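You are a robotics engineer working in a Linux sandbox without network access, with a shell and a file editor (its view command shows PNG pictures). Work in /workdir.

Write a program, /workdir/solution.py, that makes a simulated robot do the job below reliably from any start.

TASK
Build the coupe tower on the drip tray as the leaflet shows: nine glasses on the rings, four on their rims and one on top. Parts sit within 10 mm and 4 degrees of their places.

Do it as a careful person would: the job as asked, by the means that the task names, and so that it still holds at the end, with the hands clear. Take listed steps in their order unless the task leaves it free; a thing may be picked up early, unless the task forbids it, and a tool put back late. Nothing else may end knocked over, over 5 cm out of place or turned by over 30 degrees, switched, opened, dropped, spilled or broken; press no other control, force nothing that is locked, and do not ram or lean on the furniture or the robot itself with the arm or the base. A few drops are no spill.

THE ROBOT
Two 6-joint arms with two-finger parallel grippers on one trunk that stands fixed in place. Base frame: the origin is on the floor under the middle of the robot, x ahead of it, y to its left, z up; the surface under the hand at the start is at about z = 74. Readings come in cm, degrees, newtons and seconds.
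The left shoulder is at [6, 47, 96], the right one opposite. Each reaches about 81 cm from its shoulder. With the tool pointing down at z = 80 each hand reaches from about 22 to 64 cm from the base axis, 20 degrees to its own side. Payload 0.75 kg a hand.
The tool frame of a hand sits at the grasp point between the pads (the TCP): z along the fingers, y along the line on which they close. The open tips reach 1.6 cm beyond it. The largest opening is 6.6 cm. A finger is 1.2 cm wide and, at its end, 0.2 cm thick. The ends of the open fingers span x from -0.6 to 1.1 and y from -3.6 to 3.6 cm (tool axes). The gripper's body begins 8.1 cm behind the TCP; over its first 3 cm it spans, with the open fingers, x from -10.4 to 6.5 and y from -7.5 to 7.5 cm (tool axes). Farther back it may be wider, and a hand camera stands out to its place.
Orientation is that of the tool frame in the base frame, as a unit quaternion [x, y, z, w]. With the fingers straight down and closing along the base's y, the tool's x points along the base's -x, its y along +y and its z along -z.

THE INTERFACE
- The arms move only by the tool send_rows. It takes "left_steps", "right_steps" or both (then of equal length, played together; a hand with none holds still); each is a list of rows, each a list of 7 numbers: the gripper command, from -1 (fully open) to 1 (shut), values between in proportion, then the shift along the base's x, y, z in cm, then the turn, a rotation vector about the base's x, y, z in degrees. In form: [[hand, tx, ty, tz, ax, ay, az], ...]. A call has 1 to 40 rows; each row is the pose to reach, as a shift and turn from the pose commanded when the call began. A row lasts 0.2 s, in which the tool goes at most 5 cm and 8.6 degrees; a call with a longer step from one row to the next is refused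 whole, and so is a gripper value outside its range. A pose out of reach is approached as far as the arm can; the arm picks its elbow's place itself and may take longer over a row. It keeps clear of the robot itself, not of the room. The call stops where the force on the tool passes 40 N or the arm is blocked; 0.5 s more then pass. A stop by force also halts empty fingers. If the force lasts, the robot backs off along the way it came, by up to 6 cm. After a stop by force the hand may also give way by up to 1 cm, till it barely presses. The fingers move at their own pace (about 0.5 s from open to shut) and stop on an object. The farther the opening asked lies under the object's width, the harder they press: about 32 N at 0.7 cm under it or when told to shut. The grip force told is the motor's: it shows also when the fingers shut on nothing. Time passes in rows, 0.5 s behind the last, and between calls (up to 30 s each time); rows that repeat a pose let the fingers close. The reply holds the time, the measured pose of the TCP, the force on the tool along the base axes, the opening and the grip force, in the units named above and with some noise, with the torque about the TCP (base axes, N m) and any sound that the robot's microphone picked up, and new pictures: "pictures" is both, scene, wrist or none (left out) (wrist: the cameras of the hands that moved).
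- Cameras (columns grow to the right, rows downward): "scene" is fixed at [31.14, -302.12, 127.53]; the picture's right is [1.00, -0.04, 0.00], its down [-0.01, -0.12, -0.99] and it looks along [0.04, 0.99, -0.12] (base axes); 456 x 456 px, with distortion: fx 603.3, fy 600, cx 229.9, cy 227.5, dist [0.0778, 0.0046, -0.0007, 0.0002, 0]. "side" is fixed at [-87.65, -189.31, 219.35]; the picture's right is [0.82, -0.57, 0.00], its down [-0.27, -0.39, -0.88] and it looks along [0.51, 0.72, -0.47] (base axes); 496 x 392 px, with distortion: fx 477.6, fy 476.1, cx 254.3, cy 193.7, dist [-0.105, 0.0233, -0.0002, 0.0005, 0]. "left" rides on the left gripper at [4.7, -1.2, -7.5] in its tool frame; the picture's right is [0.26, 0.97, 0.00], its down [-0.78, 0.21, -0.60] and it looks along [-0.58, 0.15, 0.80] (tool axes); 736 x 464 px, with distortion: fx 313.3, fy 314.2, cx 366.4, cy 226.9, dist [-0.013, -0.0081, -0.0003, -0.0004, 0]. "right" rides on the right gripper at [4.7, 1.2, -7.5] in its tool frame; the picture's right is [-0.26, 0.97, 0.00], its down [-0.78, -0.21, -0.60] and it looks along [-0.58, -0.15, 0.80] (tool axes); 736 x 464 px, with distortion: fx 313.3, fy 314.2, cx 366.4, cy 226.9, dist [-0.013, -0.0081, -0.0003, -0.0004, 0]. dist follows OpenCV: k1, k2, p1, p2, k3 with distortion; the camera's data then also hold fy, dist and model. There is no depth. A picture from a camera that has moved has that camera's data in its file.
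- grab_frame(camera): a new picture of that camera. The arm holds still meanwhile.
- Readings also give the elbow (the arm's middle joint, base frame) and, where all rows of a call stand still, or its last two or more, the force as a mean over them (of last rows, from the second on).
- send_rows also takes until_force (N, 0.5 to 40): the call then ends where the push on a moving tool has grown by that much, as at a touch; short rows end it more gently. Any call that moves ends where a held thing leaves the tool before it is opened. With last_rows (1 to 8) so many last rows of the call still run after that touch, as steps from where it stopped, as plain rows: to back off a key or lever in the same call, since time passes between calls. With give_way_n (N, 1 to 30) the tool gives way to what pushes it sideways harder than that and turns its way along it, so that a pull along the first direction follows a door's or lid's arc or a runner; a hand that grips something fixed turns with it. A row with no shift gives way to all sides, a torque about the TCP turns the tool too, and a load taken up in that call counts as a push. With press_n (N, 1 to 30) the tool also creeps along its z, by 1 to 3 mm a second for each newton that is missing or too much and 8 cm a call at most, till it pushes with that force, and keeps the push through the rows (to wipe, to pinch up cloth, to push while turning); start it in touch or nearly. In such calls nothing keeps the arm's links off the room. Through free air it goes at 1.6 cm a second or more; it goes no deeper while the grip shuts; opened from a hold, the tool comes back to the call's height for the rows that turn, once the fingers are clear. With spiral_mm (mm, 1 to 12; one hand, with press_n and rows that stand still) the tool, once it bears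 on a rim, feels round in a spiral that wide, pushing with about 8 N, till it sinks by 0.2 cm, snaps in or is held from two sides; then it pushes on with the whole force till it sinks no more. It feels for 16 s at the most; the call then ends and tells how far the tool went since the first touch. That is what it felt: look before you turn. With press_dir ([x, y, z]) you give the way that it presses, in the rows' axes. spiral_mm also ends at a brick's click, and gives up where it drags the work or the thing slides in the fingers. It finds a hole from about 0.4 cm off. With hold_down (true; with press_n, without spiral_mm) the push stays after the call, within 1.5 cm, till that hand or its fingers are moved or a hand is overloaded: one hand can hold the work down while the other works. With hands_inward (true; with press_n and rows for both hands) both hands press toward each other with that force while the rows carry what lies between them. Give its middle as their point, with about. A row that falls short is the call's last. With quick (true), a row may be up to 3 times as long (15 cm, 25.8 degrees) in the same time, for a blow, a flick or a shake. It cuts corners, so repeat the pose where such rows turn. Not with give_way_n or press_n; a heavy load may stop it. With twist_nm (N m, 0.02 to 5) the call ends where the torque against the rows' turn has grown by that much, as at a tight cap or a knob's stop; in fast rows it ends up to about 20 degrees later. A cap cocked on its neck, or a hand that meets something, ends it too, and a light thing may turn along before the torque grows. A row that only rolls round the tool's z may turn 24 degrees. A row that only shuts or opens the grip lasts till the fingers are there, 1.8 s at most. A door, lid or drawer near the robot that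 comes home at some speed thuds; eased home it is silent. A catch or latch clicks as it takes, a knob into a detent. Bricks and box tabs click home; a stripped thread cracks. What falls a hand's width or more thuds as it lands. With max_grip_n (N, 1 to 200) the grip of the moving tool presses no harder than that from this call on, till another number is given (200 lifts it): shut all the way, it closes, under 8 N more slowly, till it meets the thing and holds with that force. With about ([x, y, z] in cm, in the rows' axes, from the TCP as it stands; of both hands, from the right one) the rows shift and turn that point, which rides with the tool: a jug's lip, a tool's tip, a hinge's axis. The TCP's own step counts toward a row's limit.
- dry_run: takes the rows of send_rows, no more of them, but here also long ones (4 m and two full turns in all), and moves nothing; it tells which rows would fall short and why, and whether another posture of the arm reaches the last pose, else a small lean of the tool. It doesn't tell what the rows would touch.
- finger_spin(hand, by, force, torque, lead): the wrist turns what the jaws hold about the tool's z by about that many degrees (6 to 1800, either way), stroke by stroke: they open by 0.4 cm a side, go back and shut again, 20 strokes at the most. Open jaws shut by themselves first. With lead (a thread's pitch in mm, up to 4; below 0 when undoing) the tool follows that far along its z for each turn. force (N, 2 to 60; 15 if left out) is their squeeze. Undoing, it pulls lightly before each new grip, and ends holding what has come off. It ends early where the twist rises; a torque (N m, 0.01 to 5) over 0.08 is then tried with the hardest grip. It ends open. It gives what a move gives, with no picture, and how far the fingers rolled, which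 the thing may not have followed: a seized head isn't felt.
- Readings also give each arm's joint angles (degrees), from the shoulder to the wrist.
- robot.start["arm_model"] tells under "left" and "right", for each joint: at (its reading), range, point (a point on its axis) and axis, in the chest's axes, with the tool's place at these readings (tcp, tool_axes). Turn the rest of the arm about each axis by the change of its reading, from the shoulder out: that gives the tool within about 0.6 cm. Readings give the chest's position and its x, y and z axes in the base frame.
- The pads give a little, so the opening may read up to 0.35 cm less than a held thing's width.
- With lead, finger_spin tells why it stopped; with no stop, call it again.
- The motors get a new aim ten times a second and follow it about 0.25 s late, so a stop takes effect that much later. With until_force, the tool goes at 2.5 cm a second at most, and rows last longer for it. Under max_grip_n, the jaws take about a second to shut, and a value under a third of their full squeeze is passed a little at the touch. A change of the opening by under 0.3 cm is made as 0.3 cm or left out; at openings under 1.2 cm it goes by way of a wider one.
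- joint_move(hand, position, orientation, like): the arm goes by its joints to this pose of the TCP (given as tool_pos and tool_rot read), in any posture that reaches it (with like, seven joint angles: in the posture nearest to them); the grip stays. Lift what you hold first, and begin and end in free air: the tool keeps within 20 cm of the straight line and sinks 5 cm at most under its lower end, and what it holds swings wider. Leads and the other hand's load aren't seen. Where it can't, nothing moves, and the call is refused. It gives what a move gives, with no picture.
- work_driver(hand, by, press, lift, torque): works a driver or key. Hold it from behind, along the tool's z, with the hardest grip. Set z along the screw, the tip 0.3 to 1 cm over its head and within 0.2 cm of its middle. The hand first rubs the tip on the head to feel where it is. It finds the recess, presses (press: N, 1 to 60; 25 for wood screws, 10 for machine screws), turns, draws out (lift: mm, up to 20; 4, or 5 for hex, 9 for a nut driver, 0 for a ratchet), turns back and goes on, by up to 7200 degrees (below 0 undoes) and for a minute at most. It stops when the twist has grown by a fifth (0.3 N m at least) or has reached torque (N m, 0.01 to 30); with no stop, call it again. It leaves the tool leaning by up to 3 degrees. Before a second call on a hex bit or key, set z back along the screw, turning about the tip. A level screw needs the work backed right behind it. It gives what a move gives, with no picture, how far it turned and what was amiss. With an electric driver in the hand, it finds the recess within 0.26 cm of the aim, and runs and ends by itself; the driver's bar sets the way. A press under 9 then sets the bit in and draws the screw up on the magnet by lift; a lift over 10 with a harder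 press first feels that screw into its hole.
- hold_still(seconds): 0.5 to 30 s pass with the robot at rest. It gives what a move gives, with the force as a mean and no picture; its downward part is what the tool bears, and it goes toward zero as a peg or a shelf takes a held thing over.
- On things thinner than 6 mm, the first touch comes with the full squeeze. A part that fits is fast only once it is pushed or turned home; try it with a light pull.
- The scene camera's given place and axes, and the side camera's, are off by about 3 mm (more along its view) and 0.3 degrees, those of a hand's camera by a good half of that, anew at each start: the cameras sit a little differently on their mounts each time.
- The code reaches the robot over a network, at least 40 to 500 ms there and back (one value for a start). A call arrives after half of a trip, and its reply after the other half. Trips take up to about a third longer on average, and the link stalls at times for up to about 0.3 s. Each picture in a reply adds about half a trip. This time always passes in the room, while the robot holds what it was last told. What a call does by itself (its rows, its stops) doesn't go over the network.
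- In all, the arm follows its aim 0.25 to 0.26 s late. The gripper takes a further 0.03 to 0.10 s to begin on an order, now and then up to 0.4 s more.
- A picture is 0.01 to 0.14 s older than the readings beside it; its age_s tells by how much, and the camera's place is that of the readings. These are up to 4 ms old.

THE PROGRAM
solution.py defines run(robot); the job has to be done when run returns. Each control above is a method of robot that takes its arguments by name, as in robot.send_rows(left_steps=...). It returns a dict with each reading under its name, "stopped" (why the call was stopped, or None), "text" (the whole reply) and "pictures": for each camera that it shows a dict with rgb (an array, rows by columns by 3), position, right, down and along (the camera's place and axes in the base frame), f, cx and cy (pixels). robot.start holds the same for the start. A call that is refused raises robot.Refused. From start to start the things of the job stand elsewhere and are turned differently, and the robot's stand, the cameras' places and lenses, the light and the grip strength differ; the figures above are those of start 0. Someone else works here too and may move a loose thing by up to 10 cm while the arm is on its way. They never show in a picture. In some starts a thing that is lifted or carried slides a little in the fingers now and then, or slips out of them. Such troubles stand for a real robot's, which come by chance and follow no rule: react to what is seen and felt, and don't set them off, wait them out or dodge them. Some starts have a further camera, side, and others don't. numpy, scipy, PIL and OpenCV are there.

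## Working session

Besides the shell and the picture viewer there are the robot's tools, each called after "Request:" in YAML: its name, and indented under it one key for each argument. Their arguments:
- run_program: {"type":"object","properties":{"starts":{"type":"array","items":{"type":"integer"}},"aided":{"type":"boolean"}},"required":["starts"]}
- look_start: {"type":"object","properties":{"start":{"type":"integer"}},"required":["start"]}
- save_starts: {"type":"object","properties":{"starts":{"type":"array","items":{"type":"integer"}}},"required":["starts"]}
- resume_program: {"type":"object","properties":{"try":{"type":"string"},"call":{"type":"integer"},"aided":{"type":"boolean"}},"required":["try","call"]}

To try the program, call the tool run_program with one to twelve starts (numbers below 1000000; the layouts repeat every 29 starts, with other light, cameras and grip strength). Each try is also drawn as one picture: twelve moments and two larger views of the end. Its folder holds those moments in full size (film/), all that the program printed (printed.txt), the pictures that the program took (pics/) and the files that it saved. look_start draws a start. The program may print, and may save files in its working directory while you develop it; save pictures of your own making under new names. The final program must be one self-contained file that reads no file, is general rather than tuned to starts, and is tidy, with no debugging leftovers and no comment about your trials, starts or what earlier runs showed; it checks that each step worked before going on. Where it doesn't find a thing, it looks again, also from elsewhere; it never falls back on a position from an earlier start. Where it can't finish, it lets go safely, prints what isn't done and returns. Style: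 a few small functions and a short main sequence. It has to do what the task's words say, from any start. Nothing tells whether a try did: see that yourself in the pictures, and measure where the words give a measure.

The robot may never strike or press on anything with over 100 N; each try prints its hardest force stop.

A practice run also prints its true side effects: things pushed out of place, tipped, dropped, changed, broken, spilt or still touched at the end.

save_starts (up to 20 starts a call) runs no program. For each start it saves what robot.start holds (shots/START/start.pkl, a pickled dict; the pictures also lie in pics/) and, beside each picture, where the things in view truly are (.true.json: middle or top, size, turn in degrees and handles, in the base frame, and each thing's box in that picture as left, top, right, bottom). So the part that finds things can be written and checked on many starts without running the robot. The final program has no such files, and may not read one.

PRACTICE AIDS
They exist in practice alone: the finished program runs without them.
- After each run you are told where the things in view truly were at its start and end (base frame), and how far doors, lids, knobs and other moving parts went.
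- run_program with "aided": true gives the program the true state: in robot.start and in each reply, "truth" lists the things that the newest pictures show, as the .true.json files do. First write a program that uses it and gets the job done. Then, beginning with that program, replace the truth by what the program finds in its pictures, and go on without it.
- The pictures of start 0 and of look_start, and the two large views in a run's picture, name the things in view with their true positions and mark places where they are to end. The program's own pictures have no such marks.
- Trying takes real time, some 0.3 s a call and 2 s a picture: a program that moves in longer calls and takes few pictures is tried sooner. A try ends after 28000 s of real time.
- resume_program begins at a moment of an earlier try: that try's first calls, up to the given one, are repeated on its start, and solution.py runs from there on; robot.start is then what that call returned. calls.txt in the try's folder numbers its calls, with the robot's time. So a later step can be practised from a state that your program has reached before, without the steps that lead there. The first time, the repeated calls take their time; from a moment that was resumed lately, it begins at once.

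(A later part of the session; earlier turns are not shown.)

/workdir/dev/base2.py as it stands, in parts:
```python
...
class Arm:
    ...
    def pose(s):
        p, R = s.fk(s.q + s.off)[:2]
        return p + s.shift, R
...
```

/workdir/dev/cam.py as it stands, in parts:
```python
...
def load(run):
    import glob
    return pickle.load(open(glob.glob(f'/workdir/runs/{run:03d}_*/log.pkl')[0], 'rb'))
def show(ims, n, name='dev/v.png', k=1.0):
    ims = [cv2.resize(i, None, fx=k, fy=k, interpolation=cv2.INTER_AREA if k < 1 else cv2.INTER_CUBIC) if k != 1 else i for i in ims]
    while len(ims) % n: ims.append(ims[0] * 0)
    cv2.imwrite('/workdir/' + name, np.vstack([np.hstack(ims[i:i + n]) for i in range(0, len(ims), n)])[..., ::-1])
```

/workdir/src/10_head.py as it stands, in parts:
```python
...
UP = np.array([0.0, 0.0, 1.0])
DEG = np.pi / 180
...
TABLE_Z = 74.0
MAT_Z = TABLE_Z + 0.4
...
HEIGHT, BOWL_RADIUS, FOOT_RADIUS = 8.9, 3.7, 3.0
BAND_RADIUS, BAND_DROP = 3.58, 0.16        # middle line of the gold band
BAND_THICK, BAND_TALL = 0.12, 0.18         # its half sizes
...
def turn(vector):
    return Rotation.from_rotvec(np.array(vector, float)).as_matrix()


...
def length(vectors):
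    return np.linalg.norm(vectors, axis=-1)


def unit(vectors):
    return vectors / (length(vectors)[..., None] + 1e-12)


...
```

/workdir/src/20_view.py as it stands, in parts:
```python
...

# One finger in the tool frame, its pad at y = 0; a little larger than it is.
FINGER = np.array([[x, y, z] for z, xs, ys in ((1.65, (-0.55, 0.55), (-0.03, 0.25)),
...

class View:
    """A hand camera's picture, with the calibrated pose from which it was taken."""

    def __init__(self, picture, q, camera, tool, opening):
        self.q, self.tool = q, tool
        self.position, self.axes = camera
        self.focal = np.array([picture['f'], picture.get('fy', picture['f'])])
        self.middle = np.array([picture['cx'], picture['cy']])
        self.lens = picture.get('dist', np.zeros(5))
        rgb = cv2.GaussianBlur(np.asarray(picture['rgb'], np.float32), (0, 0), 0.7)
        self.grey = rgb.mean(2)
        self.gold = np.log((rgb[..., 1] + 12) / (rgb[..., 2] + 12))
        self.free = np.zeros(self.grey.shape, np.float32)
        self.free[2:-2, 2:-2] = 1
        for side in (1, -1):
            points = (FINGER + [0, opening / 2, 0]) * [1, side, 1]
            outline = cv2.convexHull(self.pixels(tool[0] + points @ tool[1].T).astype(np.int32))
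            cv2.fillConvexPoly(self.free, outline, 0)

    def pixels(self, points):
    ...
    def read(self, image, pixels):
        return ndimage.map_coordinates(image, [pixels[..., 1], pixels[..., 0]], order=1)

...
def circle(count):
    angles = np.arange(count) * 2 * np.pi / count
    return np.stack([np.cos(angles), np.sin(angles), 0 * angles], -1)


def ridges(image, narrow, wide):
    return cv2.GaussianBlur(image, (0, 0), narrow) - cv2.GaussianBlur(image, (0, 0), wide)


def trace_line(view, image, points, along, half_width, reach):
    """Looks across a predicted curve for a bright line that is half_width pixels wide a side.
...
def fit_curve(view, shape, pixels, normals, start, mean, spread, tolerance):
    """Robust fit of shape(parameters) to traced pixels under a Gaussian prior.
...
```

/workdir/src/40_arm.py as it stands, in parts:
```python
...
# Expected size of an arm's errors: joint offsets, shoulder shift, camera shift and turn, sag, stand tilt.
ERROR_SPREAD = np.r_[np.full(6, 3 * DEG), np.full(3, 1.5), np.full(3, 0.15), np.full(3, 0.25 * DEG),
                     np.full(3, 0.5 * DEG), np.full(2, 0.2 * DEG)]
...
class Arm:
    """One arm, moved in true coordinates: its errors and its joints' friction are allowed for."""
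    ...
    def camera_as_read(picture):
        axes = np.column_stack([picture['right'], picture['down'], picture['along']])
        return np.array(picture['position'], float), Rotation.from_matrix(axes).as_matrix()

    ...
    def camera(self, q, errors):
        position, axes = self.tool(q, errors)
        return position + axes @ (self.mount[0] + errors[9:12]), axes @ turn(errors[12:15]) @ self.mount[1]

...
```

```bash
cd /workdir; sed -i 's/np.full(6, 3 \* DEG), np.full(3, 1.5),/np.full(6, 3 * DEG), 3, 3, 1.5,/' src/40_arm.py
cat > src/30_rims.py <<'E'

# ---------------------------------------------------------------- the coupes' rims

class Rim:
    """A rim as fitted in one view: its middle, its axis, and how much of it was seen."""

    def __init__(self, middle, axis, in_view, traced):
        self.middle, self.axis, self.in_view, self.traced = middle, axis, in_view, traced
        self.found = in_view > 0.4 and traced > 0.55 * in_view
        self.foot = middle - axis * HEIGHT
        self.tilt = np.arccos(min(axis[2], 1))


def upright(axis):
    """Axes whose z is this one."""
    x = unit(np.cross([0.01, 1, 0.02], axis))
    return np.column_stack([x, np.cross(axis, x), axis])


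def gold_of(view):
    return np.tanh((view.gold - np.median(view.gold[view.free > 0])) / 0.35)


def fit_rim(view, middle, axis=UP, spread=(1, 1, 0.4), tilt=0.5 * DEG, reaches=(8, 5, 3, 2)):
    """Fits a rim that is thought to lie within spread (cm) and tilt of this pose."""
    outward, axes, image = circle(120), upright(axis), gold_of(view)
    band = outward * BAND_RADIUS - UP * BAND_DROP
    x = np.zeros(5)

    def posed(x):
        return turn(axes[:, :2] @ x[3:]) @ axes

    for reach in reaches:
        now = posed(x)
        points, along = middle + x[:3] + band @ now.T, np.cross(UP, outward) @ now.T
        pixels = view.pixels(points)
        normals = unit(view.pixels(points + 0.01 * along) - pixels)[:, ::-1] * [1, -1]
        half_width = np.hypot(*(((view.pixels(points + step) - pixels) * normals).sum(1)
                                for step in (outward @ now.T * BAND_THICK, now[:, 2] * BAND_TALL)))
        pixels, normals, contrast, free = trace_line(view, image, points, along, np.minimum(half_width, 12), reach)
        good = contrast > 0.1
        x, miss, _ = fit_curve(view, lambda x: middle + x[:3] + band[good] @ posed(x).T, pixels[good], normals[good],
                               x, 0, np.array([*spread, tilt, tilt]) * 0.3, max(0.7, reach / 3))
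    return Rim(middle + x[:3], posed(x)[:, 2], free.mean(), (np.abs(miss) < 1.2).sum() / len(band))


def search_rims(view, z, span=30):
    """All upright rims at height z within span of the spot under the camera."""
    cell = 0.15
    size = int(2 * span / cell)
    corner = np.array([*(view.position[:2] - span), z - BAND_DROP])
    plan, seen = view.plan(gold_of(view), corner, (size, size), cell)
    seen = ndimage.binary_erosion(seen, iterations=2).astype(np.float32)
    lines = np.clip(ridges(plan.astype(np.float32), 0.8, 3.0), -0.12, 0.12) * seen
    pattern = np.zeros((61, 61), np.float32)
    pattern[tuple(np.rint(circle(300)[:, :2] * BAND_RADIUS / cell + 30).astype(int).T)] = 1
    total, share = (cv2.filter2D(image, -1, pattern / pattern.sum(), borderType=cv2.BORDER_CONSTANT) for image in (lines, seen))
    score = cv2.GaussianBlur(total / np.maximum(share, 0.5), (0, 0), 1.0)
    peaks = np.argwhere((score == ndimage.maximum_filter(score, 21)) & (score > 0.025))
    rims = [fit_rim(view, np.array([*(corner[:2] + peak * cell), z]), spread=(1, 1, 0.8), reaches=(5, 3, 2)) for peak in peaks]
    return [rim for rim in rims if rim.found and abs(rim.middle[2] - z) < 0.8]

E
cat > dev/lib.py <<'E'
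import sys,glob,pickle; sys.path.insert(0,'/workdir/dev')
src=''.join(open(f).read() for f in sorted(glob.glob('/workdir/src/*.py')))
exec(compile(src,'src','exec'))
from cam import show
np.set_printoptions(precision=2,suppress=True,linewidth=220)
def runs(n,start='*'):
    return sorted(glob.glob(f'/workdir/runs/{n:03d}_start{start}'))
def loadrun(d):
    L=pickle.load(open(d+'/log.pkl','rb')); return L
def rgb_of(l): return cv2.imdecode(l['pic']['rgb'],-1)
def view_of(l):
    pic=dict(l['pic']); pic['rgb']=rgb_of(l)
    v=View(pic,l['q'],l['camera'],l['tool'],l['width']); v.rgb=pic['rgb']; return v
def to_world(L):
    tr=[l for l in L if l['kind']=='tray'][0]['tray']
    t=[t for l in L if l['kind']=='look' and l['truth'] for t in l['truth'] if t['name']=='drip tray']
    if t: c=np.array(t[0]['centre'][:2]+[MAT_Z])
    else: c=np.array([min((38.5,43.5,48.5,53.5),key=lambda x:abs(x-tr[0][0])),min((-3,2,7),key=lambda y:abs(y-tr[0][1])),MAT_Z])
    return lambda p: tr[0]+tr[1]@(np.array(p)-c)
def draw_rim(im,v,middle,axis,col,k=1):
    P=v.pixels(middle+(circle(40)*BAND_RADIUS-UP*BAND_DROP)@upright(axis).T)
    for p in P:
        if abs(p).max()<3000: cv2.circle(im,tuple(((p*k+(k-1)/2)*16).astype(int)),16,col,-1,cv2.LINE_AA,4)
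def draw_mask(im,v):
    cs,_=cv2.findContours((v.free<.5).astype(np.uint8),cv2.RETR_LIST,cv2.CHAIN_APPROX_NONE); cv2.drawContours(im,cs,-1,(0,255,255),1)
E
cat > dev/t1.py <<'E'
from lib import *
import time
ims=[]
for d in runs(8):
    L=loadrun(d); W=to_world(L)
    T={tuple(t['centre']) for l in L if l['kind']=='look' for t in l['truth'] if t['name']=='coupe'}
    T=np.array([W([x,y,82.87]) for x,y,z in T]); hits=np.zeros(len(T),int); E={'left':[],'right':[]}
    for k,l in enumerate([l for l in L if l['kind']=='look' and l['by'][0]=='run']):
        v=view_of(l); t0=time.time(); rims=search_rims(v,TABLE_Z+HEIGHT); dt=time.time()-t0
        im=v.rgb.copy(); draw_mask(im,v)
        for r in rims:
            i=length(T-r.middle).argmin(); e=r.middle-T[i]
            if length(e)>1.5: print('FALSE',d,k,r.middle,r.in_view,r.traced)
            else: hits[i]+=1; E[l['arm']].append([*e,r.traced/r.in_view])
            draw_rim(im,v,r.middle,r.axis,(255,0,0))
        if k in(2,9): ims.append(im)
    print(d,hits,round(dt,2))
    for a in E: e=np.array(E[a]); print(a,'mean',e.mean(0),'std',e.std(0),'max',np.abs(e).max(0),'minshare',e[:,3].min().round(2))
show(ims,2)
E
cd dev; python3 t1.py
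```

```text
/workdir/runs/008_start19 [3 3 2 2 2 4 2 4 1 1 5 3 1 2] 0.11
left mean [-0.14 -0.03  0.02  0.84] std [0.12 0.13 0.18 0.1 ] max [0.42 0.46 0.56 0.99] minshare 0.62
right mean [-0.06 -0.07 -0.09  0.9 ] std [0.08 0.07 0.07 0.08] max [0.25 0.22 0.18 1.  ] minshare 0.65
/workdir/runs/008_start22 [4 1 3 4 2 2 4 3 2 2 4 2 2 3] 0.09
left mean [-0.02  0.05  0.06  0.85] std [0.14 0.15 0.16 0.11] max [0.43 0.38 0.38 1.  ] minshare 0.58
right mean [-0.08 -0.07 -0.03  0.87] std [0.07 0.11 0.13 0.08] max [0.32 0.35 0.22 1.  ] minshare 0.76
/workdir/runs/008_start3 [3 2 1 3 2 4 4 1 2 2 3 2 3 2] 0.08
left mean [-0.09  0.07  0.09  0.87] std [0.15 0.14 0.16 0.1 ] max [0.51 0.39 0.35 0.99] minshare 0.65
right mean [-0.11 -0.07 -0.    0.92] std [0.08 0.09 0.1  0.09] max [0.32 0.31 0.23 1.  ] minshare 0.71
```

View /workdir/dev/v.png

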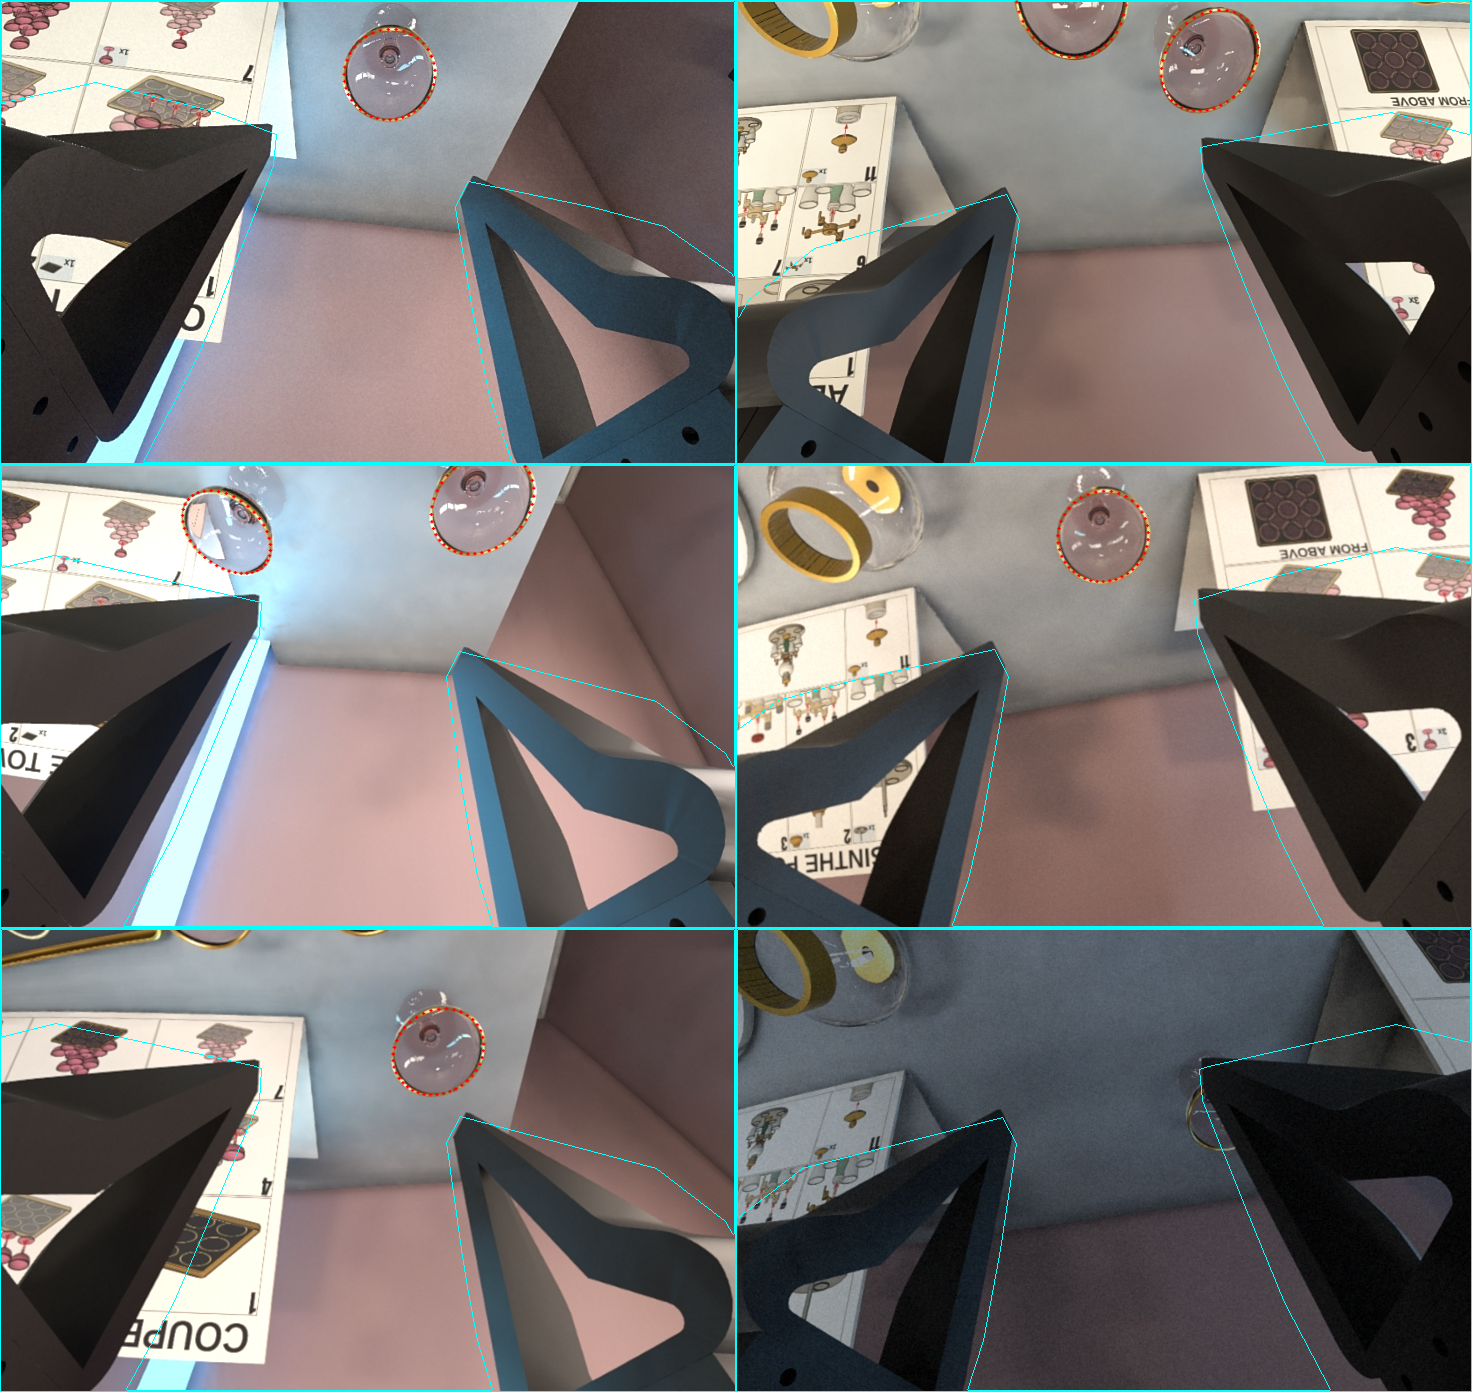

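```bash
cd /workdir
python3 - <<'E'
s=open('src/20_view.py').read()
a=s.index('# One finger'); b=s.index('class View')
s=s[:a]+'''# One finger as cuts across it (tool frame, pad at y = 0): z, least and greatest x, thickness.
FINGER_CUTS = [(1.8, -0.5, 0.55, 0.25), (-3.0, -2.2, 1.65, 1.35), (-3.7, -2.4, 2.25, 1.6),
               (-4.7, -2.5, 2.3, 1.9), (-6.6, -1.8, 1.8, 2.0)]
FINGER = np.array([[[x, y, z] for x in (low, high) for y in (0, thick)] for z, low, high, thick in FINGER_CUTS])


'''+s[b:]
s=s.replace('''            points = (FINGER + [0, opening / 2, 0]) * [1, side, 1]
            outline = cv2.convexHull(self.pixels(tool[0] + points @ tool[1].T).astype(np.int32))
            cv2.fillConvexPoly(self.free, outline, 0)
''','''            cuts = self.pixels(tool[0] + ((FINGER + [0, opening / 2, 0]) * [1, side, 1]) @ tool[1].T)
            for pair in zip(cuts, cuts[1:]):
                cv2.fillConvexPoly(self.free, cv2.convexHull(np.vstack(pair).astype(np.int32)), 0)
''')
open('src/20_view.py','w').write(s)
E
cat > dev/t2.py <<'E'
from lib import *
import cam
ims=[]
for d in runs(8)[:2]:
    L=loadrun(d)
    for k,l in enumerate([l for l in L if l['kind']=='look' and l['by'][0]=='run']):
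        if k==(2 if '19' in d[-3:] else 9):
            v=view_of(l); im=v.rgb.copy(); draw_mask(im,v); ims.append(im)
L=[l for l in cam.load(7) if l['r'].get('pictures')]
for l in (L[2],L[5]):
    p=l['r']['pictures']['right']; c=Arm.camera_as_read(p); r=l['r']
    tool=(np.array(r['right_tool_pos']),Rotation.from_quat(r['right_tool_rot']).as_matrix())
    c=(c[0]+tool[1]@[-0.01,-0.13,0.09],tool[1]@turn(np.array([0,-.36,0])*DEG)@tool[1].T@c[1])
    v=View(p,None,c,tool,r['right_width']); im=p['rgb'].copy(); draw_mask(im,v); ims.append(im)
show(ims,2)
E
cd dev; python3 t2.py
```

```text
(no output)
```

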